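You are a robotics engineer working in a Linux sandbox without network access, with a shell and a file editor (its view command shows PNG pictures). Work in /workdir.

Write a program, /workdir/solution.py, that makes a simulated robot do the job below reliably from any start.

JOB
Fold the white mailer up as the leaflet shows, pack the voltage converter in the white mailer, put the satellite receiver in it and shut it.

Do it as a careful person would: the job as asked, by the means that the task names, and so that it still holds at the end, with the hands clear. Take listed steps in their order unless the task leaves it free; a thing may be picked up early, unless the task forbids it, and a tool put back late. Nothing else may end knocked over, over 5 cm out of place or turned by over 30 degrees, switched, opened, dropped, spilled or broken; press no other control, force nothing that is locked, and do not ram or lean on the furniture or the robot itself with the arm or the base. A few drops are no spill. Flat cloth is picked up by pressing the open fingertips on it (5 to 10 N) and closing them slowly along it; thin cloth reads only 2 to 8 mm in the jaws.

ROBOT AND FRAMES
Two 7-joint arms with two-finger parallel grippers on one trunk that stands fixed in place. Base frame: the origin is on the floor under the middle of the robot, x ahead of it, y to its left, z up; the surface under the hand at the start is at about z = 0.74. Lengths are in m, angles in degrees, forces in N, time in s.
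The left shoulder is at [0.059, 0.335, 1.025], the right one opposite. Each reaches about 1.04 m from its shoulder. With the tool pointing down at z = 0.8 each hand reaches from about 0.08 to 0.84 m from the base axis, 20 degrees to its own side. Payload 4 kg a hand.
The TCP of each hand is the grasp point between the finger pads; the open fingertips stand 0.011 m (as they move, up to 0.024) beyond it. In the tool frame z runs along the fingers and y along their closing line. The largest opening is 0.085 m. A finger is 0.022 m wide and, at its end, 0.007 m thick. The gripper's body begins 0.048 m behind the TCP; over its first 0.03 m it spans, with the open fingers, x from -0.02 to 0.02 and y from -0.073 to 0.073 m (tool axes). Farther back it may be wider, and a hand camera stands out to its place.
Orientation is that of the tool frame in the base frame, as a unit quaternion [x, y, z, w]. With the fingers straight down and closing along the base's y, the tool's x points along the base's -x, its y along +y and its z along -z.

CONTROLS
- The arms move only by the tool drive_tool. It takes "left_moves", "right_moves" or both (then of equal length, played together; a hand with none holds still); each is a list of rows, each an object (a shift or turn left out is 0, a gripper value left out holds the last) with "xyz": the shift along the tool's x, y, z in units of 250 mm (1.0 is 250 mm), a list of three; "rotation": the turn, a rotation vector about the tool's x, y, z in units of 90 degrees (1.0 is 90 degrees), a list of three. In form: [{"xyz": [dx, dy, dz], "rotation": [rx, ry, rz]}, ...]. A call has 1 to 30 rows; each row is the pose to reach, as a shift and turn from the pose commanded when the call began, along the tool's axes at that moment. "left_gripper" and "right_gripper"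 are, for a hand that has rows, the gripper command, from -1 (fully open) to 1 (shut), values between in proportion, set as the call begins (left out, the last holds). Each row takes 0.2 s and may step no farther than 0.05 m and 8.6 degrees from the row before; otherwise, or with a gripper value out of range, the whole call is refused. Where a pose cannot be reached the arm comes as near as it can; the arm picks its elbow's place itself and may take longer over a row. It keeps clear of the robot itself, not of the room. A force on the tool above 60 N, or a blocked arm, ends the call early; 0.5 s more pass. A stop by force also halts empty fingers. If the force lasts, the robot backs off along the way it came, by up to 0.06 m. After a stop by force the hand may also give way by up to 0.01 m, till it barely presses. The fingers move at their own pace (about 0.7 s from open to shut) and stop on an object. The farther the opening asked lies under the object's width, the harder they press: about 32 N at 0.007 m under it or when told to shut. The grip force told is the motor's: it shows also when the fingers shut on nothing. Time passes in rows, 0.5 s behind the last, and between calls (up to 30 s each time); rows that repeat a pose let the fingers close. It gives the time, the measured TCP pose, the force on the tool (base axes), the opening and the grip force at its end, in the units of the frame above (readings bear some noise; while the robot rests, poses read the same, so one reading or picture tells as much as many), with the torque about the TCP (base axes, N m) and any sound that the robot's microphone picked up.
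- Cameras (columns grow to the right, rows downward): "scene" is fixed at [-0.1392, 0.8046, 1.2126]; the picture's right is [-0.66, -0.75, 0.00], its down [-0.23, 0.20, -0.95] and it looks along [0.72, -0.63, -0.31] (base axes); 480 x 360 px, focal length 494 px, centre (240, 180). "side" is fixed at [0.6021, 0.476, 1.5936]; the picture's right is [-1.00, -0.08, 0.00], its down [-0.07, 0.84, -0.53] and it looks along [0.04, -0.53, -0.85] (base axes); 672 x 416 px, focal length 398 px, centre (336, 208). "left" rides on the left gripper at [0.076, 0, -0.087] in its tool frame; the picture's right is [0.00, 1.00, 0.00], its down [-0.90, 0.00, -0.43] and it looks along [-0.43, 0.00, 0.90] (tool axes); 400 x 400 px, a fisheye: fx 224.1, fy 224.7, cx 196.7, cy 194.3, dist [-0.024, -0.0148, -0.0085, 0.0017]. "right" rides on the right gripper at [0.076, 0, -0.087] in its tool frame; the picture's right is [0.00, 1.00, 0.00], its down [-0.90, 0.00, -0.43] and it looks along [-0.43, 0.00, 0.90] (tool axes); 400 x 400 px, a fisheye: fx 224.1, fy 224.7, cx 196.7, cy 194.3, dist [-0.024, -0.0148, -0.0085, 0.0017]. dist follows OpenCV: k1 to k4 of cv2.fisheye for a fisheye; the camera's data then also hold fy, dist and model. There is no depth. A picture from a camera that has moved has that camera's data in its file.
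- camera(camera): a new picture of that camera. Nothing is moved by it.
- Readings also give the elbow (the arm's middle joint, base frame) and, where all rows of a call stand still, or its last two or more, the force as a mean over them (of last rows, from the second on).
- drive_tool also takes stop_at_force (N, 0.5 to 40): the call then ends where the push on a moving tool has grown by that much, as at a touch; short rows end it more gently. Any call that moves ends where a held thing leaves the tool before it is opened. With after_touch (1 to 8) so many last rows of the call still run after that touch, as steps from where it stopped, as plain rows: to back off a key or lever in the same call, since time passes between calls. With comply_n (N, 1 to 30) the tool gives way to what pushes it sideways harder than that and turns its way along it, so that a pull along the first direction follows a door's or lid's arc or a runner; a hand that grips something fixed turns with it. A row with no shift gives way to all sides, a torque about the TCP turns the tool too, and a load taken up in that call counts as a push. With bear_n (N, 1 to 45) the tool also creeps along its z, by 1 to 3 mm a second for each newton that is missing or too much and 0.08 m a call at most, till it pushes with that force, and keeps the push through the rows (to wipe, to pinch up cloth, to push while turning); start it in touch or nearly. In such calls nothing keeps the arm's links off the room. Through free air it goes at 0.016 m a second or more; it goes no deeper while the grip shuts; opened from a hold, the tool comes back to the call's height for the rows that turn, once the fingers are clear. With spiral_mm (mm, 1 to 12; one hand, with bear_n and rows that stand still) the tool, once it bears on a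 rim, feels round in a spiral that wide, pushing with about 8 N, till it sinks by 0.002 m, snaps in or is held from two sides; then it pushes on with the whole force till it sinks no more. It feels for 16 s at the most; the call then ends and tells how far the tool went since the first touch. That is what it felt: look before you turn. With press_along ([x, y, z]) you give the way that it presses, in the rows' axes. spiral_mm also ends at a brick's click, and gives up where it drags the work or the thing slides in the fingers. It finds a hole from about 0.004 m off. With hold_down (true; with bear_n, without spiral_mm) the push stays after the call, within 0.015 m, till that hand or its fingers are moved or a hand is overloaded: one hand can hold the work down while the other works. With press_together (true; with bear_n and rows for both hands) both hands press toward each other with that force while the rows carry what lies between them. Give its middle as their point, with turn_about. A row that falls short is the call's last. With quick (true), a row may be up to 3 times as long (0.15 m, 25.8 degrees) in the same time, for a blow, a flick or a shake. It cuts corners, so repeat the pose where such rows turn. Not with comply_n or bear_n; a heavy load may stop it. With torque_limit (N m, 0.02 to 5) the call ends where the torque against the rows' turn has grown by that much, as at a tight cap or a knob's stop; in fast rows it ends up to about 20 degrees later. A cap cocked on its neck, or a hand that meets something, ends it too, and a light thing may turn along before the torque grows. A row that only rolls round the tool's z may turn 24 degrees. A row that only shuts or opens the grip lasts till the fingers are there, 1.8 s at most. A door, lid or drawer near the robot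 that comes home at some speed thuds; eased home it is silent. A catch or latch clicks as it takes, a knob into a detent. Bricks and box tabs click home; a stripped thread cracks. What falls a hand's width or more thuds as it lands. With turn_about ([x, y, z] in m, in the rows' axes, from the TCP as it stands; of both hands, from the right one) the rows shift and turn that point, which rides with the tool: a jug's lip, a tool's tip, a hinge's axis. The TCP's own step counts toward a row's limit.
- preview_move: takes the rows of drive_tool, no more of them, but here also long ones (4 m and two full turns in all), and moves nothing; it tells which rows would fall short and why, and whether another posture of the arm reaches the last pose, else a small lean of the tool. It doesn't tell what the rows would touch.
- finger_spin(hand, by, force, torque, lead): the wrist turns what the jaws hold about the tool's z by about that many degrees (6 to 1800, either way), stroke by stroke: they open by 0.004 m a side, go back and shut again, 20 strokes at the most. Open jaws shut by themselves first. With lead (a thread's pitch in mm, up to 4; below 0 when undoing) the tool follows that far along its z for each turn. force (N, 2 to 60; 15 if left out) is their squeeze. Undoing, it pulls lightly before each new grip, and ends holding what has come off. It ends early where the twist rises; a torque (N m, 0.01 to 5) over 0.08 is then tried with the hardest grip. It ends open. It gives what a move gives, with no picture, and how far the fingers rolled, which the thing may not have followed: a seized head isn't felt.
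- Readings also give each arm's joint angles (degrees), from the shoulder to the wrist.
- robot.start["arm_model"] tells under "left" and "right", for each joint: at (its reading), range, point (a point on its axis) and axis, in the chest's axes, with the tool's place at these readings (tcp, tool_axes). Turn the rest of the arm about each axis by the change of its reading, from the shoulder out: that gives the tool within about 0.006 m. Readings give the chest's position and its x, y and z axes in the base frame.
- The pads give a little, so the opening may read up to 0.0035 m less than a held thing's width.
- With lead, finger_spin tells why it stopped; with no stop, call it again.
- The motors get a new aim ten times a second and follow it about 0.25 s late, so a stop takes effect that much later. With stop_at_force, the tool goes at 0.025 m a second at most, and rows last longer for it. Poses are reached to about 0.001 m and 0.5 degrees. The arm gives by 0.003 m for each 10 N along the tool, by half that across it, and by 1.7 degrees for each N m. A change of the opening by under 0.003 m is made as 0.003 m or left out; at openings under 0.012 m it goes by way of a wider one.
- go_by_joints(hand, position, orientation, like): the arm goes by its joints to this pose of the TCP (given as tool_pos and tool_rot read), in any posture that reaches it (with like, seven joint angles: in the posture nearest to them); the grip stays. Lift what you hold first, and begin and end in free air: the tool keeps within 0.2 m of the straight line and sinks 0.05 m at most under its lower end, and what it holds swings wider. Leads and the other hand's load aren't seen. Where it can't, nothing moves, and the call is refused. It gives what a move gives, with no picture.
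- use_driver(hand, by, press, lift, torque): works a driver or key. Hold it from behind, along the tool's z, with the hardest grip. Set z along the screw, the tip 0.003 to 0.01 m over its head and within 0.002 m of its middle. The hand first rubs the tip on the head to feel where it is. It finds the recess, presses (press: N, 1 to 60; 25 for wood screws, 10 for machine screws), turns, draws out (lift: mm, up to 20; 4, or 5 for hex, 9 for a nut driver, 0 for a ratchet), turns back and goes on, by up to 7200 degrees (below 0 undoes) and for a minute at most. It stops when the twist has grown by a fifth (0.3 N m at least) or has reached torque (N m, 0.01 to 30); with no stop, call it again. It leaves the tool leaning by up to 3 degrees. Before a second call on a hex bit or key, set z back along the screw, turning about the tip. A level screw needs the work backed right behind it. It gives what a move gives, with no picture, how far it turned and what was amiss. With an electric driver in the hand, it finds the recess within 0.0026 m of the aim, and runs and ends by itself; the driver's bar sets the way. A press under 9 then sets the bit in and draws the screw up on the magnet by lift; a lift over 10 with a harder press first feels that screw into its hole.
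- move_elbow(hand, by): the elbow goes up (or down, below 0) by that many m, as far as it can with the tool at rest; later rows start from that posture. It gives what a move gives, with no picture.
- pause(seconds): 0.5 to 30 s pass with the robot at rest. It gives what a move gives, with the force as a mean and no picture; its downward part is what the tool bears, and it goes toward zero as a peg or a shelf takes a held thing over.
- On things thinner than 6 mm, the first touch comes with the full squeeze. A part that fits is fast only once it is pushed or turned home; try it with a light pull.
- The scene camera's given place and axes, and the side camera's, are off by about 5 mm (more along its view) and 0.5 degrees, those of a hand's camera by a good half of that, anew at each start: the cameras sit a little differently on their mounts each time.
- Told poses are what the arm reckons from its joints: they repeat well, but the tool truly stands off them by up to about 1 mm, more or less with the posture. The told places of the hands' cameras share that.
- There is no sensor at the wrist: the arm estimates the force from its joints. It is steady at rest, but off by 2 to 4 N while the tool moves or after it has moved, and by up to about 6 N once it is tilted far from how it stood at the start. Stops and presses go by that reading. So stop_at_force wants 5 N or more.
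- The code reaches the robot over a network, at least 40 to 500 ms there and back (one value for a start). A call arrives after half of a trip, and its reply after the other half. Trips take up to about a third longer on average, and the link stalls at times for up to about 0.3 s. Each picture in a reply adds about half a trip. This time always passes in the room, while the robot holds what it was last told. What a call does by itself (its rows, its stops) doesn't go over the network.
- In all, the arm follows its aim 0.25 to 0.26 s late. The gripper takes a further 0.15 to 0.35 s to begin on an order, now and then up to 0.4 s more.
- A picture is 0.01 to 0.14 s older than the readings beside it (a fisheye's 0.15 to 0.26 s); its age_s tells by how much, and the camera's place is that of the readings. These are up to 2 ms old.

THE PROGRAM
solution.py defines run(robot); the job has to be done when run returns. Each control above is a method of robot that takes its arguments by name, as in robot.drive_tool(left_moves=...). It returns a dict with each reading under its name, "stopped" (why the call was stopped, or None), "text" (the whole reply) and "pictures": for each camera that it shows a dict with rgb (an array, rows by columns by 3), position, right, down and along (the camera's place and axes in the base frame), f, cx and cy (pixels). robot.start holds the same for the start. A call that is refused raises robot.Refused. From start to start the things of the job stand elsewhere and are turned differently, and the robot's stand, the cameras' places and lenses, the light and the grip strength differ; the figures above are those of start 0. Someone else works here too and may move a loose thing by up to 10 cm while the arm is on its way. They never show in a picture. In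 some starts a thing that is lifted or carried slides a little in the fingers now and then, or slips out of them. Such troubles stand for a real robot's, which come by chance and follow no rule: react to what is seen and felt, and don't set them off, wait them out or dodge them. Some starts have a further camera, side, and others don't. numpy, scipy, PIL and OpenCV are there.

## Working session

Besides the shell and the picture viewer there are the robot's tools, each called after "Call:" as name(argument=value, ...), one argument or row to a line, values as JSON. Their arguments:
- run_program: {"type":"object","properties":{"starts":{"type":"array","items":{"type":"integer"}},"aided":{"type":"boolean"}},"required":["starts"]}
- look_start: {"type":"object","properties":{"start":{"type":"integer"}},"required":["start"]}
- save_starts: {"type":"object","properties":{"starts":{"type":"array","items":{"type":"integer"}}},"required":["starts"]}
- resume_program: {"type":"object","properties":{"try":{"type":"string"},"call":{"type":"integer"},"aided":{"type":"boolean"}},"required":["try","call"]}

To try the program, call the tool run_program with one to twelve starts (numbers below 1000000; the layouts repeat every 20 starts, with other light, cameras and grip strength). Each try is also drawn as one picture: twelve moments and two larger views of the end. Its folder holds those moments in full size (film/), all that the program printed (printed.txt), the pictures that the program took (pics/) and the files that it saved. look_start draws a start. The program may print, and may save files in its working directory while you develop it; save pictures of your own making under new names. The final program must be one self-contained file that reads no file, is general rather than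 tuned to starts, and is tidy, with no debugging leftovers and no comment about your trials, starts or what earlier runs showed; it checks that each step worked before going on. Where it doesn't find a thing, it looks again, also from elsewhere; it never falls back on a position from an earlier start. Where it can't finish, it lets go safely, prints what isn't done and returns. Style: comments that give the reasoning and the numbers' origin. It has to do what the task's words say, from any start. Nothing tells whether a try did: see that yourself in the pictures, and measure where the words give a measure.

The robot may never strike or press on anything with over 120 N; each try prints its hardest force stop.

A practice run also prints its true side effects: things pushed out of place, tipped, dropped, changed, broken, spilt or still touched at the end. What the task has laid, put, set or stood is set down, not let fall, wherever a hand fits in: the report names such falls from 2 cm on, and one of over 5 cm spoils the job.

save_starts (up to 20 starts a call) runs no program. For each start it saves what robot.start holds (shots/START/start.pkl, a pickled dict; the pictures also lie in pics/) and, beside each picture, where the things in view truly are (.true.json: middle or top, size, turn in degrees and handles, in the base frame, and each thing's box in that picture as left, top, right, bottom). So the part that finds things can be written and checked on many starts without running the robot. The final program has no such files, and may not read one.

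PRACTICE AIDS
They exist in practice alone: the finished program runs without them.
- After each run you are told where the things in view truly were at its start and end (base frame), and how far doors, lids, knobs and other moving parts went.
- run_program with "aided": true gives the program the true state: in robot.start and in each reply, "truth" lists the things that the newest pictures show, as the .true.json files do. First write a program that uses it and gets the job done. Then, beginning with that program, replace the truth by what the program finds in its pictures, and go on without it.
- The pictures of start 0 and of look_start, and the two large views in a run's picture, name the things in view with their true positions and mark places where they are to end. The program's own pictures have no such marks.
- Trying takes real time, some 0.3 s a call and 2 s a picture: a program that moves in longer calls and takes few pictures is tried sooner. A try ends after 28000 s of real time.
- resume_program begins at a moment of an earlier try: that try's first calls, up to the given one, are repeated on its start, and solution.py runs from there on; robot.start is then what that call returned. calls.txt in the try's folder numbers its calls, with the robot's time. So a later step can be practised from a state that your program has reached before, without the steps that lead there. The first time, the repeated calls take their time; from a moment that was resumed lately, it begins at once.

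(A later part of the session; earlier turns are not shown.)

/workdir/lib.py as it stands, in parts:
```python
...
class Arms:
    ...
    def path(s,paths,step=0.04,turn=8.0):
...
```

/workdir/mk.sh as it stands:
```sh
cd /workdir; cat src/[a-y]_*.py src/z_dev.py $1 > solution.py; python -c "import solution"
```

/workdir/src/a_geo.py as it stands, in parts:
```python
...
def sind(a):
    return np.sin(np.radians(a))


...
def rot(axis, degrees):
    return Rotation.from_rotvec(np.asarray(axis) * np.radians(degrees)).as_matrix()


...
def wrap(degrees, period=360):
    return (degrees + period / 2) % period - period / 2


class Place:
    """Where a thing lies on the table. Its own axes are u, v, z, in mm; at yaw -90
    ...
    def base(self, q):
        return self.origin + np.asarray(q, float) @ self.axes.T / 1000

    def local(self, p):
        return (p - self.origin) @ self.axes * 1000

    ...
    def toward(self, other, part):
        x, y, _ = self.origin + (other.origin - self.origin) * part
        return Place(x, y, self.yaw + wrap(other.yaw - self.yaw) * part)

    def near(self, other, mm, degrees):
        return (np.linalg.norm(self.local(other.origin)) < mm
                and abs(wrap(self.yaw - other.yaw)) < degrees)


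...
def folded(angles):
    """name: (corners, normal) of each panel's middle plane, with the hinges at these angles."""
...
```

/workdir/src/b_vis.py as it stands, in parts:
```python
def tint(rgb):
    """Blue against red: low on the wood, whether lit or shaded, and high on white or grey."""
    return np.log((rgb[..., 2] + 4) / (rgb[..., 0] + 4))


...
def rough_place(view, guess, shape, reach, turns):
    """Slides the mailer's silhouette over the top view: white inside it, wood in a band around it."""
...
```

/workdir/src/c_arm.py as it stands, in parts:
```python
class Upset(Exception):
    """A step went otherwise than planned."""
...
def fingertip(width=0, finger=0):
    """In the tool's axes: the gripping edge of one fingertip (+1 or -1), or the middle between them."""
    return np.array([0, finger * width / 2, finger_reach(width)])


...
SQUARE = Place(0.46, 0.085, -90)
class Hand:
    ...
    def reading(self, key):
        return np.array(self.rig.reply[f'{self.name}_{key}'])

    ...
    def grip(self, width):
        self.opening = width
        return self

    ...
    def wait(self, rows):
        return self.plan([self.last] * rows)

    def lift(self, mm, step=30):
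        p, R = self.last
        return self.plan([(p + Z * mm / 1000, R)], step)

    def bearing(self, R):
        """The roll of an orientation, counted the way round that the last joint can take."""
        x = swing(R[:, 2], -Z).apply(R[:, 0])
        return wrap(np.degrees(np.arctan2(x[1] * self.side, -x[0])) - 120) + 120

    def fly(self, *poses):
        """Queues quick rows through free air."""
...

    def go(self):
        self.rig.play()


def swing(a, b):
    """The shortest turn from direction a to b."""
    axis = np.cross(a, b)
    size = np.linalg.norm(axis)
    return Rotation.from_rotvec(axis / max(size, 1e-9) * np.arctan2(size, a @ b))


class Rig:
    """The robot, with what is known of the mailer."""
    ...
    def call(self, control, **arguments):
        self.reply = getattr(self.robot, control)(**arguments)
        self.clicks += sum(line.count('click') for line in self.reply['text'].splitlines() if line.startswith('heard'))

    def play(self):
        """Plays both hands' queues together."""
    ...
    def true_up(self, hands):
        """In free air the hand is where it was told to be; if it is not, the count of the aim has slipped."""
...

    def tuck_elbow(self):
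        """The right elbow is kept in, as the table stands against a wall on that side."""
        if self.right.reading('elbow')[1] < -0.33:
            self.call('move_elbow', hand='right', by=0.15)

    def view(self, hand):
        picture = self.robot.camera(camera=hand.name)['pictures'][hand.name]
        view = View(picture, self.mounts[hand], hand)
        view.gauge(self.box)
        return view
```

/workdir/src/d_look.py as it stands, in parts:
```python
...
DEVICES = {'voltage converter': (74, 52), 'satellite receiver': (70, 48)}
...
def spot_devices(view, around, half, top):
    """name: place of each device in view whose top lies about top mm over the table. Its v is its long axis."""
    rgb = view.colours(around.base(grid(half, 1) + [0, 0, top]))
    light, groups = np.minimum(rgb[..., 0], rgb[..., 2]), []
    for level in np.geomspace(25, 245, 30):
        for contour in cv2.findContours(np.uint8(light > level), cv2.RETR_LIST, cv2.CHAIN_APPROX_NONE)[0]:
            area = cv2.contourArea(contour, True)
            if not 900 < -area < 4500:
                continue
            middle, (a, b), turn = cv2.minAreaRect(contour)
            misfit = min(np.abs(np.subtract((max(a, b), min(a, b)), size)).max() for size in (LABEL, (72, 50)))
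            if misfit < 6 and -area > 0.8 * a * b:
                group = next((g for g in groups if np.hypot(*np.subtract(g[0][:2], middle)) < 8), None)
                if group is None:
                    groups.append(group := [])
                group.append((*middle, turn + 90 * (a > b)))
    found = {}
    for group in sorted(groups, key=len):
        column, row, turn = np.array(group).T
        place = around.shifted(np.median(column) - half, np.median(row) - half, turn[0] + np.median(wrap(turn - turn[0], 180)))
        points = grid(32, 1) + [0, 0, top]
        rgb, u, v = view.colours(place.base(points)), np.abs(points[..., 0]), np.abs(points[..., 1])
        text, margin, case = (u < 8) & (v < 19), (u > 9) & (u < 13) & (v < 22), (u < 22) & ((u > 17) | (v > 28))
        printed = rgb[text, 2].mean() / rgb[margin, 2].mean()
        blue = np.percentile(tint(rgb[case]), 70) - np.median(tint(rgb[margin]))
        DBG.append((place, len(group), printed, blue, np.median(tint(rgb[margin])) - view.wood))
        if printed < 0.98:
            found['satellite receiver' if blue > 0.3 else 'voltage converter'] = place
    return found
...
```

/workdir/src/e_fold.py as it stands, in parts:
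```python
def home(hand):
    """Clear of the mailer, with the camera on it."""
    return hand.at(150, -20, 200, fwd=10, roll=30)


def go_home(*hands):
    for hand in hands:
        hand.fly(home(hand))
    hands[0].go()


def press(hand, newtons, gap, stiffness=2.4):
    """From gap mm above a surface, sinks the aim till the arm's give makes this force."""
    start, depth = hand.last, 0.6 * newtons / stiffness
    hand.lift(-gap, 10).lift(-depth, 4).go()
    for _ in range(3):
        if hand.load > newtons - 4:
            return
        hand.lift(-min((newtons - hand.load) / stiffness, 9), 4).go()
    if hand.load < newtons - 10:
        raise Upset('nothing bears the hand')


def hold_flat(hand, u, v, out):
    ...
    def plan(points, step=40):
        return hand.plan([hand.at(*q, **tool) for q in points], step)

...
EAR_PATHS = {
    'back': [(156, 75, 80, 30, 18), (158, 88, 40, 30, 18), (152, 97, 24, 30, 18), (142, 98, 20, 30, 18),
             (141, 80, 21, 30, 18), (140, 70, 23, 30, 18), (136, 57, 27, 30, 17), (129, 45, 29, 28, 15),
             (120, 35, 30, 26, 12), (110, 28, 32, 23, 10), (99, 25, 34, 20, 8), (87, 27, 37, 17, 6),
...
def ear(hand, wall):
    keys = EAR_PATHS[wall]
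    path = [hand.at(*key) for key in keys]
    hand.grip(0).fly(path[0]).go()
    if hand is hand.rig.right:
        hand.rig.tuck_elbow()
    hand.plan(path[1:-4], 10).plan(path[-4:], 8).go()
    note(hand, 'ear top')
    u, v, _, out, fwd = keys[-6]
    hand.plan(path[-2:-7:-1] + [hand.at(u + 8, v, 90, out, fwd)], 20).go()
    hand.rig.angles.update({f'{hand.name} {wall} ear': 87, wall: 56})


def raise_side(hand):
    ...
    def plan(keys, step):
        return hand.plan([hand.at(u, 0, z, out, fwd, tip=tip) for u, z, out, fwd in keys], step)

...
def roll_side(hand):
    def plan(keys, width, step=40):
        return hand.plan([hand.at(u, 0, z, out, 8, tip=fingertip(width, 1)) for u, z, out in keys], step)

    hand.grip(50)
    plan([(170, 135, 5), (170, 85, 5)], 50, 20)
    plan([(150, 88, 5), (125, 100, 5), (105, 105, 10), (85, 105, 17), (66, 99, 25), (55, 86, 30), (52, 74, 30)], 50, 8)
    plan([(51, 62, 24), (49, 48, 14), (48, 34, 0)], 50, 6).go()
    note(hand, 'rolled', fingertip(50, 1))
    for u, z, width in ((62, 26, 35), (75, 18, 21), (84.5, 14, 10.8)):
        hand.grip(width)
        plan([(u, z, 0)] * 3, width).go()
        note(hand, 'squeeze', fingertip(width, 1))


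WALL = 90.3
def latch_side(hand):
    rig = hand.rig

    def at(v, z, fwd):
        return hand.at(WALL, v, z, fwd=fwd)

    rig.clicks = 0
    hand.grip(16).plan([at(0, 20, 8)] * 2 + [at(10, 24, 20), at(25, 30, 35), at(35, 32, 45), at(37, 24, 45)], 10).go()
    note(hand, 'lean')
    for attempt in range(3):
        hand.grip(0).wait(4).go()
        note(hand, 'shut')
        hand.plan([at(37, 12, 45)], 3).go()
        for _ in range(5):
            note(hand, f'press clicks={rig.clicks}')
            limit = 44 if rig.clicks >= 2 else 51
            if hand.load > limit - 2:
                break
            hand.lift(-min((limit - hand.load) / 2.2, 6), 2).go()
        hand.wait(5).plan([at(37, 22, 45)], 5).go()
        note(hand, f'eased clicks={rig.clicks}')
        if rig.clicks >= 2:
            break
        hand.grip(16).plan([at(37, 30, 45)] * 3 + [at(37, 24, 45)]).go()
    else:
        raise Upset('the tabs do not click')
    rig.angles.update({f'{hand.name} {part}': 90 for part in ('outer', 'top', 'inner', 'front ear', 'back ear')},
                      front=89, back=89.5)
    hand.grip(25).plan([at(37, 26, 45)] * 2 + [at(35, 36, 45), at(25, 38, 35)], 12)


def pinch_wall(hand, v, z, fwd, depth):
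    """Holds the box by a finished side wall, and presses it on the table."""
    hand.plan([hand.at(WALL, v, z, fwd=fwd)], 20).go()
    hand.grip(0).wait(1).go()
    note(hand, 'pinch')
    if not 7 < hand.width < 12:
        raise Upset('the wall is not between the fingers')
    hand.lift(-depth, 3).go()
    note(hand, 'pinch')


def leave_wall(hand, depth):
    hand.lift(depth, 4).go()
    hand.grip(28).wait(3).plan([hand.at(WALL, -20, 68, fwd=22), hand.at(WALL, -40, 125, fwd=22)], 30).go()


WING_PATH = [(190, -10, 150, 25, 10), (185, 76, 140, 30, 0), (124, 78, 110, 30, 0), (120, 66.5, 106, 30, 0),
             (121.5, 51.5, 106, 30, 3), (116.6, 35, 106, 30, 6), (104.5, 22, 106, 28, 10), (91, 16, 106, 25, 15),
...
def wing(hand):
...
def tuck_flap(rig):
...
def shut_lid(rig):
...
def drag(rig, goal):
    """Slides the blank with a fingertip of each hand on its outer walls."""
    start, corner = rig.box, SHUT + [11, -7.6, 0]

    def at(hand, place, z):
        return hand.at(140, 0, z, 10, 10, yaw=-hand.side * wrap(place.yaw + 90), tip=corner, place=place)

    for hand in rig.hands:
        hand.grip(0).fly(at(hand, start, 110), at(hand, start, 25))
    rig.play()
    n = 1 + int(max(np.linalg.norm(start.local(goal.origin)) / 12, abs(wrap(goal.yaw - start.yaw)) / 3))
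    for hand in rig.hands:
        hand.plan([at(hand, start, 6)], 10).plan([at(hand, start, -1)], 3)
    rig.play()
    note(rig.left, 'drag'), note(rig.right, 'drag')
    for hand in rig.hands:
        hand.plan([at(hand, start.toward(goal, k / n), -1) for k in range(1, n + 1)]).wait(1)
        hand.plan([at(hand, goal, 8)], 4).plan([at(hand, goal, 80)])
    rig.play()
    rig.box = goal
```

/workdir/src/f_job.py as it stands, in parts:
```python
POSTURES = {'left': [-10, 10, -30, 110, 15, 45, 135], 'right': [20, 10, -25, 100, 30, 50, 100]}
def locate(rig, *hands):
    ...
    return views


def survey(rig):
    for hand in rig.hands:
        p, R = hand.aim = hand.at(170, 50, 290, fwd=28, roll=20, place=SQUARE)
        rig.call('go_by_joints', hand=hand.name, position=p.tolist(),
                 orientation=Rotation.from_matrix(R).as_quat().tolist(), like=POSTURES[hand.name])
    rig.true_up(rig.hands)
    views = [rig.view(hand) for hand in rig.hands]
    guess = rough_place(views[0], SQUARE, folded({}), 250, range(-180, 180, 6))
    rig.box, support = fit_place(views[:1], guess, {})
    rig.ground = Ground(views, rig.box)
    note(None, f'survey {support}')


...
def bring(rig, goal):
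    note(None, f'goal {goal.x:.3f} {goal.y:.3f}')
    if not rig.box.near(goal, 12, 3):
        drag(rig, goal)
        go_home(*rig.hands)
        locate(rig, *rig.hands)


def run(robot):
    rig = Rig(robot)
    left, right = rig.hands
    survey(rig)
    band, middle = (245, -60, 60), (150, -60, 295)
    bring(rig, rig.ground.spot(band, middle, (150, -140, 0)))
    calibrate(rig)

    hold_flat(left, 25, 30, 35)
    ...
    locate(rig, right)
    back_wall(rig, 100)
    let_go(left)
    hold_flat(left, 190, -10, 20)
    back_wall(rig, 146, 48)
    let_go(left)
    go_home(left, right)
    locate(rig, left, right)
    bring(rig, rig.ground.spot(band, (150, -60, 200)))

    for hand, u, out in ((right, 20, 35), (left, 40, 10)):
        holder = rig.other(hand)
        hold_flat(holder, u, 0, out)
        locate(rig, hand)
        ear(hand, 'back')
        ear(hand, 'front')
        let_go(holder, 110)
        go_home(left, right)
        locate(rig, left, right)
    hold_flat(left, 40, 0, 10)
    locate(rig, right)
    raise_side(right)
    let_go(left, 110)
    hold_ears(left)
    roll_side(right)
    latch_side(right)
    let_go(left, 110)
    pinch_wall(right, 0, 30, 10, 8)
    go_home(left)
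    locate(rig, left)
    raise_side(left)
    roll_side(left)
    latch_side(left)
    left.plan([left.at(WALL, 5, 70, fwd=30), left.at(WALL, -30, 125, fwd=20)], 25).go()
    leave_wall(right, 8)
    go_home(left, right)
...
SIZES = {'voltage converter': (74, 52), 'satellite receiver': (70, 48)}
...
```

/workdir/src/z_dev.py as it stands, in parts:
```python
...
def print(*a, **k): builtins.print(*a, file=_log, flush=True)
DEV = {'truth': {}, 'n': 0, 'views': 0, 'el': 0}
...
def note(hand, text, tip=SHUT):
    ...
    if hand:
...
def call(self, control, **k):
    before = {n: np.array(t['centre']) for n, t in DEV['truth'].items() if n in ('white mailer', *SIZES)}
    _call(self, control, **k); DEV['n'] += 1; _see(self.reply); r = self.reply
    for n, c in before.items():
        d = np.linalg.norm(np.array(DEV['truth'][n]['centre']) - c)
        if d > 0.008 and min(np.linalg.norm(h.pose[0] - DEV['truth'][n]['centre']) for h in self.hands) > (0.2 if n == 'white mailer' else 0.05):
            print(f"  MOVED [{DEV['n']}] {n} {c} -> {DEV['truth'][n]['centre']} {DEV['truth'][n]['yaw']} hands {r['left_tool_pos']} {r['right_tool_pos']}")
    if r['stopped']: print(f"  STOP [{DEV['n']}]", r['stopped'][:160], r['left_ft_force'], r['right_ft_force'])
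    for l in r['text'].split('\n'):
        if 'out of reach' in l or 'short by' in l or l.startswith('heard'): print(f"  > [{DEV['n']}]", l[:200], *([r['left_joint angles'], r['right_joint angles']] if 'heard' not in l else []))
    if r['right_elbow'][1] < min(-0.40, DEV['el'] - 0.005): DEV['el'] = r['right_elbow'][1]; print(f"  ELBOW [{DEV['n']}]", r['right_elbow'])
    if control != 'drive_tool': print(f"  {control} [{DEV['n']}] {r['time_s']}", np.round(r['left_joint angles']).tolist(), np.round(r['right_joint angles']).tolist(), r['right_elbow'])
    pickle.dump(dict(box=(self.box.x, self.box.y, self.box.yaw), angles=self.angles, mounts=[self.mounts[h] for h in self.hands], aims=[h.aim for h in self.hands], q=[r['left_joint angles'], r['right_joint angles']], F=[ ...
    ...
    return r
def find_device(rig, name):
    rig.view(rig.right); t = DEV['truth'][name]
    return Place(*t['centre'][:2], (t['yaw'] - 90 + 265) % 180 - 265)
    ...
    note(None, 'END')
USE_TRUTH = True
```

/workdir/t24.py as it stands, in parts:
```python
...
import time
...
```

```bash
cd /workdir; python - <<'EOF'
def sub(f,*pairs):
    s=open('src/'+f).read()
    for a,b in zip(pairs[::2],pairs[1::2]):
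        assert s.count(a)==1,(f,a,s.count(a)); s=s.replace(a,b)
    open('src/'+f,'w').write(s)
open('ed.py','w').write('''def sub(f,*pairs):
    s=open('/workdir/src/'+f).read()
    for a,b in zip(pairs[::2],pairs[1::2]):
        assert s.count(a)==1,(f,a,s.count(a)); s=s.replace(a,b)
    open('/workdir/src/'+f,'w').write(s)
''')
sub('d_look.py',"""        blue = np.percentile(tint(rgb[case]), 70) - np.median(tint(rgb[margin]))
""","""        green = np.log((rgb[..., 1] + 4) / (rgb[..., 0] + 4))
        blue = np.percentile(green[case], 70) - np.median(green[margin])
""","if blue > 0.3 else","if blue > 0.17 else")
sub('c_arm.py',"""    def go(self):
        self.rig.play()
""","""    def go(self):
        self.rig.play()

    def go_like(self, pose, joints):
        \"\"\"Goes through free air by the joints, which also settles where the elbow is.\"\"\"
        p, R = self.aim = pose
        self.rig.call('go_by_joints', hand=self.name, position=p.tolist(),
                      orientation=Rotation.from_matrix(R).as_quat().tolist(), like=[float(q) for q in joints])
        self.rig.true_up([self])
""","""    def tuck_elbow(self):
        \"\"\"The right elbow is kept in, as the table stands against a wall on that side.\"\"\"
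        if self.right.reading('elbow')[1] < -0.33:
            self.call('move_elbow', hand='right', by=0.15)

""","")
sub('e_fold.py',"return hand.at(150, -20, 200, fwd=10, roll=30)","""return hand.at(100, 35, 245, roll=5)


def aside(hand):
    return hand.at(230, -20, 200, fwd=10, roll=30)""",
"""[(156, 75, 80, 30, 18), (158, 88, 40, 30, 18), (152, 97, 24, 30, 18), (142, 98, 20, 30, 18),
             (141, 80, 21, 30, 18), (140, 70, 23, 30, 18), (136, 57, 27, 30, 17),""",
"""[(158, 75, 80, 18, 18), (160, 88, 40, 19, 18), (154, 97, 24, 22, 18), (142, 98, 20, 26, 18),
             (141, 80, 21, 28, 18), (140, 70, 23, 28, 18), (136, 57, 27, 28, 17),""",
"""    hand.grip(0).fly(path[0]).go()
    if hand is hand.rig.right:
        hand.rig.tuck_elbow()
    hand.plan(path[1:-4], 10).plan(path[-4:], 8).go()
""","""    if wall == 'back':
        hand.fly(hand.at(165, 30, 170, 10, 10))
    hand.grip(0).fly(path[0]).go()
    hand.plan(path[1:4], 10).go()
    hand.plan(path[4:-4], 10).plan(path[-4:], 8).go()
""",
"""    for u, z, width in ((62, 26, 35), (75, 18, 21), (84.5, 14, 10.8)):
        hand.grip(width)
        plan([(u, z, 0)] * 3, width).go()
        note(hand, 'squeeze', fingertip(width, 1))
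""","""    for width, keys in ((35, [(62, 26)] * 3), (24.5, [(71, 21)] * 3), (13, [(73, 21), (76, 22), (79, 24), (81, 26), (82.5, 27)])):
        hand.grip(width)
        plan([(u, z, 0) for u, z in keys], width).go()
        note(hand, 'squeeze', fingertip(width, 1))
""",
"""    hand.grip(16).plan([at(0, 20, 8)] * 2 + [at(10, 24, 20), at(25, 30, 35), at(35, 32, 45), at(37, 24, 45)], 10).go()
""","""    hand.grip(17).plan([at(0, 26, 8)] * 2 + [at(10, 28, 20)], 10).go()
    note(hand, 'lean1')
    hand.plan([at(25, 33, 35), at(37, 36, 45)], 10).go()
    note(hand, 'lean2')
    hand.plan([at(37, 27, 45)], 5).go()
""","at(37, 30, 45)] * 3 + [at(37, 24, 45)]","at(37, 33, 45)] * 3 + [at(37, 27, 45)]",
"""def pinch_wall(hand, v, z, fwd, depth):
    \"\"\"Holds the box by a finished side wall, and presses it on the table.\"\"\"
    hand.plan([hand.at(WALL, v, z, fwd=fwd)], 20).go()
""","""def pinch_wall(hand, v, z, fwd, depth, goal=None):
    \"\"\"Holds the box by a finished side wall, slides it to goal and presses it on the table.\"\"\"
    rig = hand.rig
    hand.plan([hand.at(WALL, v, z, fwd=fwd)], 20).go()
""","""    hand.lift(-depth, 3).go()
    note(hand, 'pinch')
""","""    if goal:
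        hand.plan([hand.at(WALL, v, z, fwd=fwd, place=rig.box.toward(goal, k / 4)) for k in range(1, 5)], 15)
        rig.box = goal
    hand.lift(-depth, 3).go()
    note(hand, 'pinch')


def take_wall(hand, goal=None):
    hand.grip(35).fly(hand.at(WALL, -40, 125, fwd=22)).go()
    hand.plan([hand.at(WALL, -20, 68, fwd=22)], 30)
    pinch_wall(hand, -10, 42, 22, 6, goal)
""",
"[(190, -10, 150, 25, 10), (185, 76, 140, 30, 0), (124, 78, 110, 30, 0),","[(180, -10, 160, 10, 10, 30), (172, 78, 130, 14, 0, 15), (124, 78, 110, 28, 0),",
"""    if hand is hand.rig.right:
        hand.rig.tuck_elbow()
    hand.grip(0).fly(path[0]).go()
    hand.plan(path[1:3], 30).plan(path[3:], 8).wait(4).go()
""","""    hand.grip(0).fly(path[0]).go()
    hand.plan(path[1:3], 30).go()
    hand.plan(path[3:], 8).wait(4).go()
""")
s=open('src/f_job.py').read()
a=s.index("    for hand in rig.hands:\n        p, R = hand.aim"); b=s.index("    views = [rig.view(hand) for hand in rig.hands]\n    guess")
s=s[:a]+"    for hand in rig.hands:\n        hand.go_like(hand.at(170, 50, 290, fwd=28, roll=20, place=SQUARE), POSTURES[hand.name])\n"+s[b:]
s=s[:s.index("    pinch_wall(right, 0, 30, 10, 8)")]+'''    pinch_wall(right, 0, 30, 10, 8, rig.square(0.03))
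    go_home(left)
    locate(rig, left)
    raise_side(left)
    roll_side(left)
    latch_side(left)
    left.plan([left.at(WALL, 5, 70, fwd=30), left.at(WALL, -30, 125, fwd=20)], 25).go()
    leave_wall(right, 8)
    go_home(left, right)
    locate(rig, left, right)

    pack(rig, 'voltage converter', -37, 13)
    pack(rig, 'satellite receiver', 36, -12)
    right.go_like(home(right), [20, 30, -20, 85, 15, 65, 130])
    go_home(left)
    locate(rig, left, right)

    take_wall(right, rig.square(0.03))
    locate(rig, left)
    wing(left)
    left.fly(aside(left))
    leave_wall(right, 6)
    go_home(left, right)
    locate(rig, left, right)
    take_wall(left, rig.square(0.14))
    go_home(right)
    locate(rig, right)
    wing(right)
    tuck_flap(rig)
    right.fly(aside(right))
    left.lift(6, 4).go()
    pinch_wall(left, -10, 42, 22, 0, rig.square(0.07))
    leave_wall(left, 0)
    go_home(left, right)
    locate(rig, left, right)
    shut_lid(rig)
    left.fly(left.at(190, 0, 160, 25, 10, 60))
    go_home(left, right)
    locate(rig, left, right)


Rig.square = lambda rig, y: Place(rig.x, y, -90)


def elbow_in(hand, pose):
    """Joint angles like those that reach this pose with the elbow leaning inward."""
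    (x, y, _), R = pose
    heading = np.degrees(np.arctan2(y + 0.335, x - 0.12))
    return [heading + 20, 35, 30, 100, -12, 45, 190 - hand.bearing(R) - heading]


def find_device(rig, name):
    hand = rig.right
    for x, y in ((0.52, -0.24), (0.66, -0.24), (0.42, -0.24)):
        spot = Place(x, y, -90)
        pose = hand.at(0, 0, 280, roll=30, place=spot)
        hand.go_like(pose, elbow_in(hand, pose))
        thing = spot_devices(rig.view(hand), spot, 330, 30).get(name)
        if thing:
            return thing
    raise Upset(f'the {name} is not to be seen')


def facing(thing):
    return Place(thing.x, thing.y, wrap(thing.yaw + 185, 180) - 185)


def pack(rig, name, u, tilt):
    hand, width = rig.right, DEVICES[name][1]
    tip = fingertip(width)
    hand.grip(width + 22).fly(hand.at(230, -20, 240, roll=30)).go()
    thing = facing(find_device(rig, name))
    pose = hand.at(0, 30, 120, fwd=10, tip=tip, place=thing)
    hand.go_like(pose, elbow_in(hand, pose))
    thing = facing(spot_devices(rig.view(hand), thing, 150, 30)[name])
    note(None, 'device ' + dev_err(name, thing))
    hand.plan([hand.at(0, 0, z, fwd=10, tip=tip, place=thing) for z in (60, 18)], 30).go()
    hand.grip(0).wait(1).go()
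    note(hand, 'gripped')
    hand.plan([hand.at(0, 0, 55, fwd=10, tip=tip, place=thing)], 20).go()
    hand.fly(hand.at(190, -15, 55, fwd=10, tip=tip)).go()
    note(hand, 'carried ' + dev_err(name, Place(*hand.pose[0][:2], -90)))
    rig.view(hand)
    locate(rig, rig.left)
    rig.left.fly(aside(rig.left)).go()

    def at(part, v, z):
        p, R = hand.at(u * part, v, z, fwd=10, tip=tip)
        R = rig.box.axes @ rot(Y, tilt) @ rig.box.axes.T @ R
        return rig.box.base([u * part, v, z]) - R @ tip / 1000, R

    z = 9 + width / 2 * sind(abs(tilt))
    hand.plan([hand.at(180, -12, 92, fwd=10, tip=tip), hand.at(100, -12, 92, fwd=10, tip=tip), at(0.6, -8, 92)])
    hand.plan([at(0.7, -2, 60), at(1, 3, 35), at(1, 3, z + 4), at(1, 3, z)], 20).go()
    note(hand, 'set', tip)
    hand.grip(width + 5).wait(2).go()
    hand.plan([at(0.95, 3, 35), at(0.7, -2, 60), at(0.6, -8, 110), hand.at(120, -30, 160, fwd=10, tip=tip)], 30).go()
    rig.left.fly(home(rig.left))
'''
s=s.replace("    bring(rig, rig.ground.spot(band, (150, -60, 200)))\n","    bring(rig, rig.ground.spot(band, (150, -60, 200)))\n    rig.x = rig.ground.spot((150, -60, 200)).x\n")
s=s.replace("    if not rig.box.near(goal, 12, 3):\n        drag(rig, goal)\n        go_home(*rig.hands)\n        locate(rig, *rig.hands)","""    for _ in range(3):
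        if rig.box.near(goal, 14, 3):
            break
        drag(rig, rig.box.toward(goal, 1.1))
        go_home(*rig.hands)
        views = [rig.view(hand) for hand in rig.hands]
        rig.box = rough_place(views[0], rig.box, folded(rig.angles), 60, range(-18, 19, 3))
        locate(rig, *rig.hands)""")
open('src/f_job.py','w').write(s)
s=open('src/z_dev.py').read()
a=s.index("def find_device"); b=s.index("def run(robot)")
s=s[:a]+'''def dev_err(name, P):
    t = DEV['truth'][name]; q = P.local(np.array(t['centre']))
    return f"e=({q[0]:.0f},{q[1]:.0f},{q[2]:.0f},{wrap(t['yaw'] - 90 - P.yaw, 180):.0f})"
'''+s[b:]
s=s.replace("*SIZES)","*DEVICES)").replace("min(-0.40, DEV['el'] - 0.005)","min(-0.37, DEV['el'] - 0.005) and DEV['n'] > 2")
s=s.replace("    if control != 'drive_tool': print(","    if control != 'drive_tool' and VERBOSE: print(").replace("USE_TRUTH = True","USE_TRUTH = True\nVERBOSE = False")
s=s.replace("> (0.2 if n == 'white mailer' else 0.05):","> (0.27 if n == 'white mailer' else 0.05) or d > 0.025 and n == 'white mailer':")
open('src/z_dev.py','w').write(s)
EOF
python t24.py | grep -o "[vs][0-9]*/[-0-9]* n[0-9]* p[0-9.]* b[-0-9.]*" | awk '{print substr($1,1,1),substr($4,2)}' | sort -k1,1 -k2,2n | awk '{printf "%s%s ",$1,$2}'; ./mk.sh
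```

```text
s0.21 s0.23 s0.29 s0.30 s0.31 s0.32 s0.32 s0.33 s0.33 s0.33 s0.35 s0.36 s0.37 s0.38 s0.39 s0.40 s0.40 s0.42 s0.43 s0.43 s0.45 s0.45 s0.45 s0.48 s0.49 s0.60 s0.61 v-0.11 v-0.10 v-0.08 v-0.08 v-0.08 v-0.08 v-0.07 v-0.07 v-0.06 v-0.05 v-0.05 v-0.05 v-0.04 v-0.03 v-0.03 v-0.02 v-0.01 v-0.01 v-0.00 v0.01 v0.02 v0.05 v0.08 v0.08 
```

Call:
run_program(
  starts=[26,23,30,27],
  aided=true,
)

```text
start 26: the program ran to its end; ended at 572 s after 248 calls; force stops 0; side effects: none; picture: runs/064_start26/film.png
truly, at the start (base frame, m): white mailer middle [0.382, 0.066, 0.741], turned -80.0 degrees; voltage converter middle [0.53, -0.381, 0.761], turned -14.0 degrees; white mailer inside top [0.386, 0.067, 0.743], turned -80.0 degrees; satellite receiver middle [0.554, -0.289, 0.761], turned -14.0 degrees; white mailer back wall middle [0.465, 0.081, 0.741], turned to -0.0 degrees (shut 90.0, open 0.0); white mailer lid middle [0.547, 0.095, 0.741], turned to -0.0 degrees (shut 90.0, open 0.0); white mailer left back ear middle [0.444, 0.192, 0.741], turned to 0.0 degrees (shut 90.0, open 0.0); white mailer right back ear middle [0.483, -0.032, 0.741], turned to 0.0 degrees (shut 90.0, open 0.0); white mailer left lid wing middle [0.529, 0.198, 0.741], turned to 0.0 degrees (shut 90.0, open 0.0); white mailer left outer wall middle [0.36, 0.188, 0.741], turned to -0.0 degrees (shut 90.0, open 0.0); small work board middle [0.542, -0.335, 0.746], turned -14.0 degrees; white mailer right lid wing middle [0.565, -0.008, 0.741], turned to 0.0 degrees (shut 90.0, open 0.0); white mailer right outer wall middle [0.403, -0.056, 0.741], turned to -0.0 degrees (shut 90.0, open 0.0); white mailer front wall middle [0.299, 0.052, 0.741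], turned to 0.0 degrees (shut 90.0, open 0.0); white mailer left wall top middle [0.354, 0.222, 0.741], turned to 0.0 degrees (shut 90.0, open 0.0); white mailer tuck flap middle [0.625, 0.109, 0.741], turned to -0.0 degrees (shut 90.0, open 0.0)
truly, at the end (base frame, m): white mailer middle [0.46, 0.07, 0.741], turned -90.0 degrees; voltage converter middle [0.465, 0.105, 0.752], turned -1.0 degrees; white mailer inside top [0.464, 0.07, 0.743], turned -90.0 degrees; satellite receiver middle [0.46, 0.031, 0.752], turned -1.0 degrees; white mailer right wall top middle [0.46, -0.02, 0.803], turned to 86.4 degrees (shut 90.0, open 0.0); white mailer left wall top middle [0.46, 0.16, 0.803], turned to 88.7 degrees (shut 90.0, open 0.0); white mailer lid middle [0.46, 0.07, 0.8], turned to 91.3 degrees (shut 90.0, open 0.0); white mailer right lid wing middle [0.461, -0.01, 0.778], turned to 93.4 degrees (shut 90.0, open 0.0); white mailer left lid wing middle [0.461, 0.151, 0.778], turned to 93.4 degrees (shut 90.0, open 0.0); white mailer right inner wall middle [0.46, -0.016, 0.773], turned to 92.9 degrees (shut 90.0, open 0.0); white mailer right back ear middle [0.49, -0.02, 0.77], turned to 89.5 degrees (shut 90.0, open 0.0); white mailer right outer wall middle [0.46, -0.023, 0.772], turned to 89.6 degrees (shut 90.0, open 0.0); white mailer left back ear middle [0.49, 0.16, 0.77], turned to 89.5 degrees (shut 90.0, open 0.0); white mailer left inner wall middle [0.46, 0.157, 0.773], turned to 90.6 degrees (shut 90.0, open 0.0); white mailer left outer wall middle [0.46, 0.164, 0.772], turned to 89.5 degrees (shut 90.0, open 0.0); white mailer right front ear middle [0.429, -0.02, 0.771], turned to 89.5 degrees (shut 90.0, open 0.0)
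truly, parts that move: white mailer back wall turns from 90 (shut) to 0 (open) degrees: -0 at the start, -0 to 94.9 on the way, 91.2 at the end; white mailer lid turns from 90 (shut) to 0 (open) degrees: -0 at the start, -6.8 to 91.4 on the way, 91.3 at the end; white mailer left back ear turns from 90 (shut) to 0 (open) degrees: 0 at the start, -2.6 to 168.1 on the way, 89.5 at the end; white mailer right back ear turns from 90 (shut) to 0 (open) degrees: 0 at the start, -1 to 169.2 on the way, 89.5 at the end; white mailer left lid wing turns from 90 (shut) to 0 (open) degrees: 0 at the start, -0.9 to 172 on the way, 93.4 at the end; white mailer left outer wall turns from 90 (shut) to 0 (open) degrees: -0 at the start, -0.3 to 90.1 on the way, 89.5 at the end; white mailer right lid wing turns from 90 (shut) to 0 (open) degrees: 0 at the start, 0 to 172 on the way, 93.4 at the end; white mailer right outer wall turns from 90 (shut) to 0 (open) degrees: -0 at the start, -0 to 94.2 on the way, 89.6 at the end

start 23: the program ran to its end; ended at 316 s after 148 calls; force stops 0; side effects: pm box left front ear is still touched; picture: runs/064_start23/film.png
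truly, at the start (base frame, m): white mailer middle [0.4, 0.043, 0.741], turned -96.0 degrees; voltage converter middle [0.489, -0.274, 0.761], turned 149.0 degrees; white mailer inside top [0.404, 0.043, 0.743], turned -96.0 degrees; satellite receiver middle [0.441, -0.355, 0.761], turned 149.0 degrees; small work board middle [0.465, -0.314, 0.746], turned 149.0 degrees; white mailer left back ear middle [0.493, 0.148, 0.741], turned to 0.0 degrees (shut 90.0, open 0.0); white mailer left outer wall middle [0.412, 0.167, 0.741], turned to -0.0 degrees (shut 90.0, open 0.0); white mailer back wall middle [0.484, 0.035, 0.741], turned to -0.0 degrees (shut 90.0, open 0.0); white mailer left wall top middle [0.415, 0.2, 0.741], turned to 0.0 degrees (shut 90.0, open 0.0); white mailer left inner wall middle [0.418, 0.234, 0.741], turned to 0.0 degrees (shut 90.0, open 0.0); white mailer left lid wing middle [0.577, 0.131, 0.741], turned to 0.0 degrees (shut 90.0, open 0.0); white mailer left front ear middle [0.328, 0.164, 0.741], turned to -0.0 degrees (shut 90.0, open 0.0); white mailer right inner wall middle [0.381, -0.147, 0.741], turned to 0.0 degrees (shut 90.0, open 0.0); white mailer front wall middle [0.316, 0.051, 0.741], turned to -0.0 degrees (shut 90.0, open 0.0); white mailer lid middle [0.567, 0.027, 0.741], turned to -0.0 degrees (shut 90.0, open 0.0); white mailer right wall top middle [0.385, -0.114, 0.741], turned to 0.0 degrees (shut 90.0, open 0.0)
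truly, at the end (base frame, m): white mailer middle [0.455, 0.084, 0.742], turned -90.0 degrees; voltage converter middle [0.489, -0.274, 0.761], turned 149.0 degrees; white mailer inside top [0.459, 0.084, 0.743], turned -90.0 degrees; satellite receiver middle [0.441, -0.355, 0.761], turned 149.0 degrees; white mailer right outer wall middle [0.454, -0.009, 0.772], turned to 89.6 degrees (shut 90.0, open 0.0); white mailer right inner wall middle [0.454, -0.002, 0.772], turned to 85.8 degrees (shut 90.0, open 0.0); white mailer right wall top middle [0.454, -0.006, 0.802], turned to 93.5 degrees (shut 90.0, open 0.0); white mailer left front ear middle [0.425, 0.177, 0.77], turned to 83.1 degrees (shut 90.0, open 0.0); white mailer right front ear middle [0.425, -0.006, 0.77], turned to 89.5 degrees (shut 90.0, open 0.0); white mailer right back ear middle [0.537, -0.03, 0.742], turned to 0.0 degrees (shut 90.0, open 0.0); white mailer left outer wall middle [0.455, 0.208, 0.742], turned to 0.6 degrees (shut 90.0, open 0.0); white mailer left wall top middle [0.455, 0.242, 0.742], turned to -0.1 degrees (shut 90.0, open 0.0); white mailer left back ear middle [0.538, 0.197, 0.743], turned to 1.2 degrees (shut 90.0, open 0.0); white mailer back wall middle [0.539, 0.084, 0.742], turned to 1.3 degrees (shut 90.0, open 0.0); white mailer front wall middle [0.401, 0.084, 0.772], turned to 91.2 degrees (shut 90.0, open 0.0); white mailer left inner wall middle [0.455, 0.275, 0.743], turned to 0.3 degrees (shut 90.0, open 0.0)
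truly, parts that move: white mailer left back ear turns from 90 (shut) to 0 (open) degrees: 0 at the start, 0 to 1.3 on the way, 1.2 at the end; white mailer left outer wall turns from 90 (shut) to 0 (open) degrees: -0 at the start, -0 to 0.9 on the way, 0.6 at the end; white mailer back wall turns from 90 (shut) to 0 (open) degrees: -0 at the start, -0 to 4.6 on the way, 1.3 at the end; white mailer left wall top turns from 90 (shut) to 0 (open) degrees: 0 at the start, -0.3 to 0.2 on the way, -0.1 at the end; white mailer left inner wall turns from 90 (shut) to 0 (open) degrees: 0 at the start, 0 to 0.4 on the way, 0.3 at the end; white mailer left lid wing turns from 90 (shut) to 0 (open) degrees: 0 at the start, 0 to 0.1 on the way, 0.1 at the end; white mailer left front ear turns from 90 (shut) to 0 (open) degrees: -0 at the start, -0.4 to 170.8 on the way, 83.1 at the end; white mailer right inner wall turns from 90 (shut) to 0 (open) degrees: 0 at the start, 0 to 99.4 on the way, 85.8 at the end

start 30: the program ran to its end; ended at 266 s after 140 calls; force stops 0; side effects: pm box right inner is still touched; picture: runs/064_start30/film.png
truly, at the start (base frame, m): white mailer middle [0.423, 0.143, 0.741], turned -97.0 degrees; voltage converter middle [0.467, -0.343, 0.761], turned 28.0 degrees; white mailer inside top [0.427, 0.143, 0.743], turned -97.0 degrees; satellite receiver middle [0.423, -0.26, 0.761], turned 28.0 degrees; white mailer back wall middle [0.507, 0.133, 0.741], turned to -0.0 degrees (shut 90.0, open 0.0); white mailer lid middle [0.589, 0.123, 0.741], turned to -0.0 degrees (shut 90.0, open 0.0); white mailer right back ear middle [0.492, 0.02, 0.741], turned to 0.0 degrees (shut 90.0, open 0.0); white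 mailer right lid wing middle [0.577, 0.019, 0.741], turned to 0.0 degrees (shut 90.0, open 0.0); white mailer left back ear middle [0.519, 0.246, 0.741], turned to 0.0 degrees (shut 90.0, open 0.0); white mailer left lid wing middle [0.602, 0.227, 0.741], turned to 0.0 degrees (shut 90.0, open 0.0); white mailer tuck flap middle [0.668, 0.114, 0.741], turned to -0.0 degrees (shut 90.0, open 0.0); small work board middle [0.445, -0.301, 0.746], turned 28.0 degrees; white mailer right outer wall middle [0.408, 0.02, 0.741], turned to -0.0 degrees (shut 90.0, open 0.0); white mailer left outer wall middle [0.438, 0.266, 0.741], turned to -0.0 degrees (shut 90.0, open 0.0); white mailer right wall top middle [0.404, -0.014, 0.741], turned to 0.0 degrees (shut 90.0, open 0.0); white mailer front wall middle [0.339, 0.153, 0.741], turned to 0.0 degrees (shut 90.0, open 0.0)
truly, at the end (base frame, m): white mailer middle [0.492, 0.205, 0.741], turned -109.0 degrees; voltage converter middle [0.467, -0.343, 0.761], turned 28.0 degrees; white mailer inside top [0.496, 0.204, 0.743], turned -109.0 degrees; satellite receiver middle [0.423, -0.26, 0.761], turned 28.0 degrees; white mailer right back ear middle [0.506, 0.103, 0.778], turned to 84.8 degrees (shut 90.0, open 0.0); white mailer right outer wall middle [0.456, 0.1, 0.767], turned to 55.3 degrees (shut 90.0, open 0.0); white mailer back wall middle [0.556, 0.183, 0.769], turned to 63.3 degrees (shut 90.0, open 0.0); white mailer right wall top middle [0.45, 0.083, 0.795], turned to 10.3 degrees (shut 90.0, open 0.0); white mailer right inner wall middle [0.446, 0.071, 0.826], turned to 2.8 degrees (shut 90.0, open 0.0); white mailer front wall middle [0.412, 0.232, 0.742], turned to 0.1 degrees (shut 90.0, open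 0.0); white mailer right lid wing middle [0.558, 0.072, 0.843], turned to -0.7 degrees (shut 90.0, open 0.0); white mailer lid middle [0.591, 0.171, 0.843], turned to 0.0 degrees (shut 90.0, open 0.0); white mailer right front ear middle [0.377, 0.124, 0.742], turned to 0.0 degrees (shut 90.0, open 0.0); white mailer left back ear middle [0.565, 0.278, 0.778], turned to 84.7 degrees (shut 90.0, open 0.0); white mailer left outer wall middle [0.532, 0.323, 0.742], turned to 0.1 degrees (shut 90.0, open 0.0); white mailer left front ear middle [0.45, 0.34, 0.742], turned to 1.0 degrees (shut 90.0, open 0.0)
truly, parts that move: white mailer back wall turns from 90 (shut) to 0 (open) degrees: -0 at the start, -0 to 94.6 on the way, 63.3 at the end; white mailer lid turns from 90 (shut) to 0 (open) degrees: -0 at the start, -0 to 13.3 on the way, 0 at the end; white mailer right back ear turns from 90 (shut) to 0 (open) degrees: 0 at the start, -1.1 to 167.6 on the way, 84.8 at the end; white mailer right lid wing turns from 90 (shut) to 0 (open) degrees: 0 at the start, -0.8 to 8.8 on the way, -0.7 at the end; white mailer left back ear turns from 90 (shut) to 0 (open) degrees: 0 at the start, -2.5 to 167.7 on the way, 84.7 at the end; white mailer left lid wing turns from 90 (shut) to 0 (open) degrees: 0 at the start, 0 to 0 on the way, 0 at the end; white mailer tuck flap turns from 90 (shut) to 0 (open) degrees: -0 at the start, -0 to -0 on the way, 0 at the end; white mailer right outer wall turns from 90 (shut) to 0 (open) degrees: -0 at the start, -0 to 104.9 on the way, 55.3 at the end

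start 27: the program ran to its end; ended at 473 s after 246 calls; force stops 0; side effects: none; picture: runs/064_start27/film.png
truly, at the start (base frame, m): white mailer middle [0.466, 0.104, 0.741], turned -74.0 degrees; voltage converter middle [0.559, -0.351, 0.761], turned -30.0 degrees; white mailer inside top [0.469, 0.105, 0.743], turned -74.0 degrees; satellite receiver middle [0.605, -0.269, 0.761], turned -30.0 degrees; white mailer front wall middle [0.385, 0.08, 0.741], turned to 0.0 degrees (shut 90.0, open 0.0); small work board middle [0.582, -0.31, 0.746], turned -30.0 degrees; white mailer left outer wall middle [0.43, 0.223, 0.741], turned to -0.0 degrees (shut 90.0, open 0.0); white mailer left front ear middle [0.354, 0.189, 0.741], turned to -0.0 degrees (shut 90.0, open 0.0); white mailer back wall middle [0.547, 0.128, 0.741], turned to -0.0 degrees (shut 90.0, open 0.0); white mailer left wall top middle [0.421, 0.255, 0.741], turned to 0.0 degrees (shut 90.0, open 0.0); white mailer left back ear middle [0.513, 0.237, 0.741], turned to 0.0 degrees (shut 90.0, open 0.0); white mailer right inner wall middle [0.52, -0.079, 0.741], turned to 0.0 degrees (shut 90.0, open 0.0); white mailer right outer wall middle [0.501, -0.015, 0.741], turned to -0.0 degrees (shut 90.0, open 0.0); white mailer left inner wall middle [0.411, 0.287, 0.741], turned to 0.0 degrees (shut 90.0, open 0.0); white mailer right front ear middle [0.418, -0.029, 0.741], turned to -0.0 degrees (shut 90.0, open 0.0); white mailer right wall top middle [0.51, -0.047, 0.741], turned to 0.0 degrees (shut 90.0, open 0.0)
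truly, at the end (base frame, m): white mailer middle [0.465, 0.073, 0.741], turned -90.0 degrees; voltage converter middle [0.472, 0.11, 0.752], turned -1.0 degrees; white mailer inside top [0.469, 0.073, 0.743], turned -90.0 degrees; satellite receiver middle [0.465, 0.036, 0.752], turned -1.0 degrees; white mailer tuck flap middle [0.437, 0.073, 0.9], turned to -39.7 degrees (shut 90.0, open 0.0); white mailer left lid wing middle [0.464, 0.154, 0.822], turned to 92.1 degrees (shut 90.0, open 0.0); white mailer right lid wing middle [0.464, -0.008, 0.822], turned to 92.9 degrees (shut 90.0, open 0.0); white mailer lid middle [0.48, 0.073, 0.838], turned to 46.8 degrees (shut 90.0, open 0.0); white mailer left wall top middle [0.465, 0.163, 0.803], turned to 83.0 degrees (shut 90.0, open 0.0); white mailer right wall top middle [0.465, -0.017, 0.803], turned to 85.6 degrees (shut 90.0, open 0.0); white mailer left inner wall middle [0.465, 0.159, 0.773], turned to 96.2 degrees (shut 90.0, open 0.0); white mailer right inner wall middle [0.465, -0.014, 0.773], turned to 93.7 degrees (shut 90.0, open 0.0); white mailer left outer wall middle [0.465, 0.166, 0.772], turned to 89.6 degrees (shut 90.0, open 0.0); white mailer left back ear middle [0.495, 0.163, 0.77], turned to 89.5 degrees (shut 90.0, open 0.0); white mailer right outer wall middle [0.465, -0.021, 0.772], turned to 89.6 degrees (shut 90.0, open 0.0); white mailer right back ear middle [0.495, -0.017, 0.77], turned to 89.5 degrees (shut 90.0, open 0.0)
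truly, parts that move: white mailer front wall turns from 90 (shut) to 0 (open) degrees: 0 at the start, 0 to 134.6 on the way, 89.6 at the end; white mailer left outer wall turns from 90 (shut) to 0 (open) degrees: -0 at the start, -0 to 90.1 on the way, 89.6 at the end; white mailer left front ear turns from 90 (shut) to 0 (open) degrees: -0 at the start, -0.7 to 170.9 on the way, 89.5 at the end; white mailer back wall turns from 90 (shut) to 0 (open) degrees: -0 at the start, -0 to 94.9 on the way, 90.7 at the end; white mailer left wall top turns from 90 (shut) to 0 (open) degrees: 0 at the start, -0.4 to 98.6 on the way, 83 at the end; white mailer left back ear turns from 90 (shut) to 0 (open) degrees: 0 at the start, -2.4 to 166.2 on the way, 89.5 at the end; white mailer right inner wall turns from 90 (shut) to 0 (open) degrees: 0 at the start, 0 to 107.9 on the way, 93.7 at the end; white mailer right outer wall turns from 90 (shut) to 0 (open) degrees: -0 at the start, -0 to 91.6 on the way, 89.6 at the end
```

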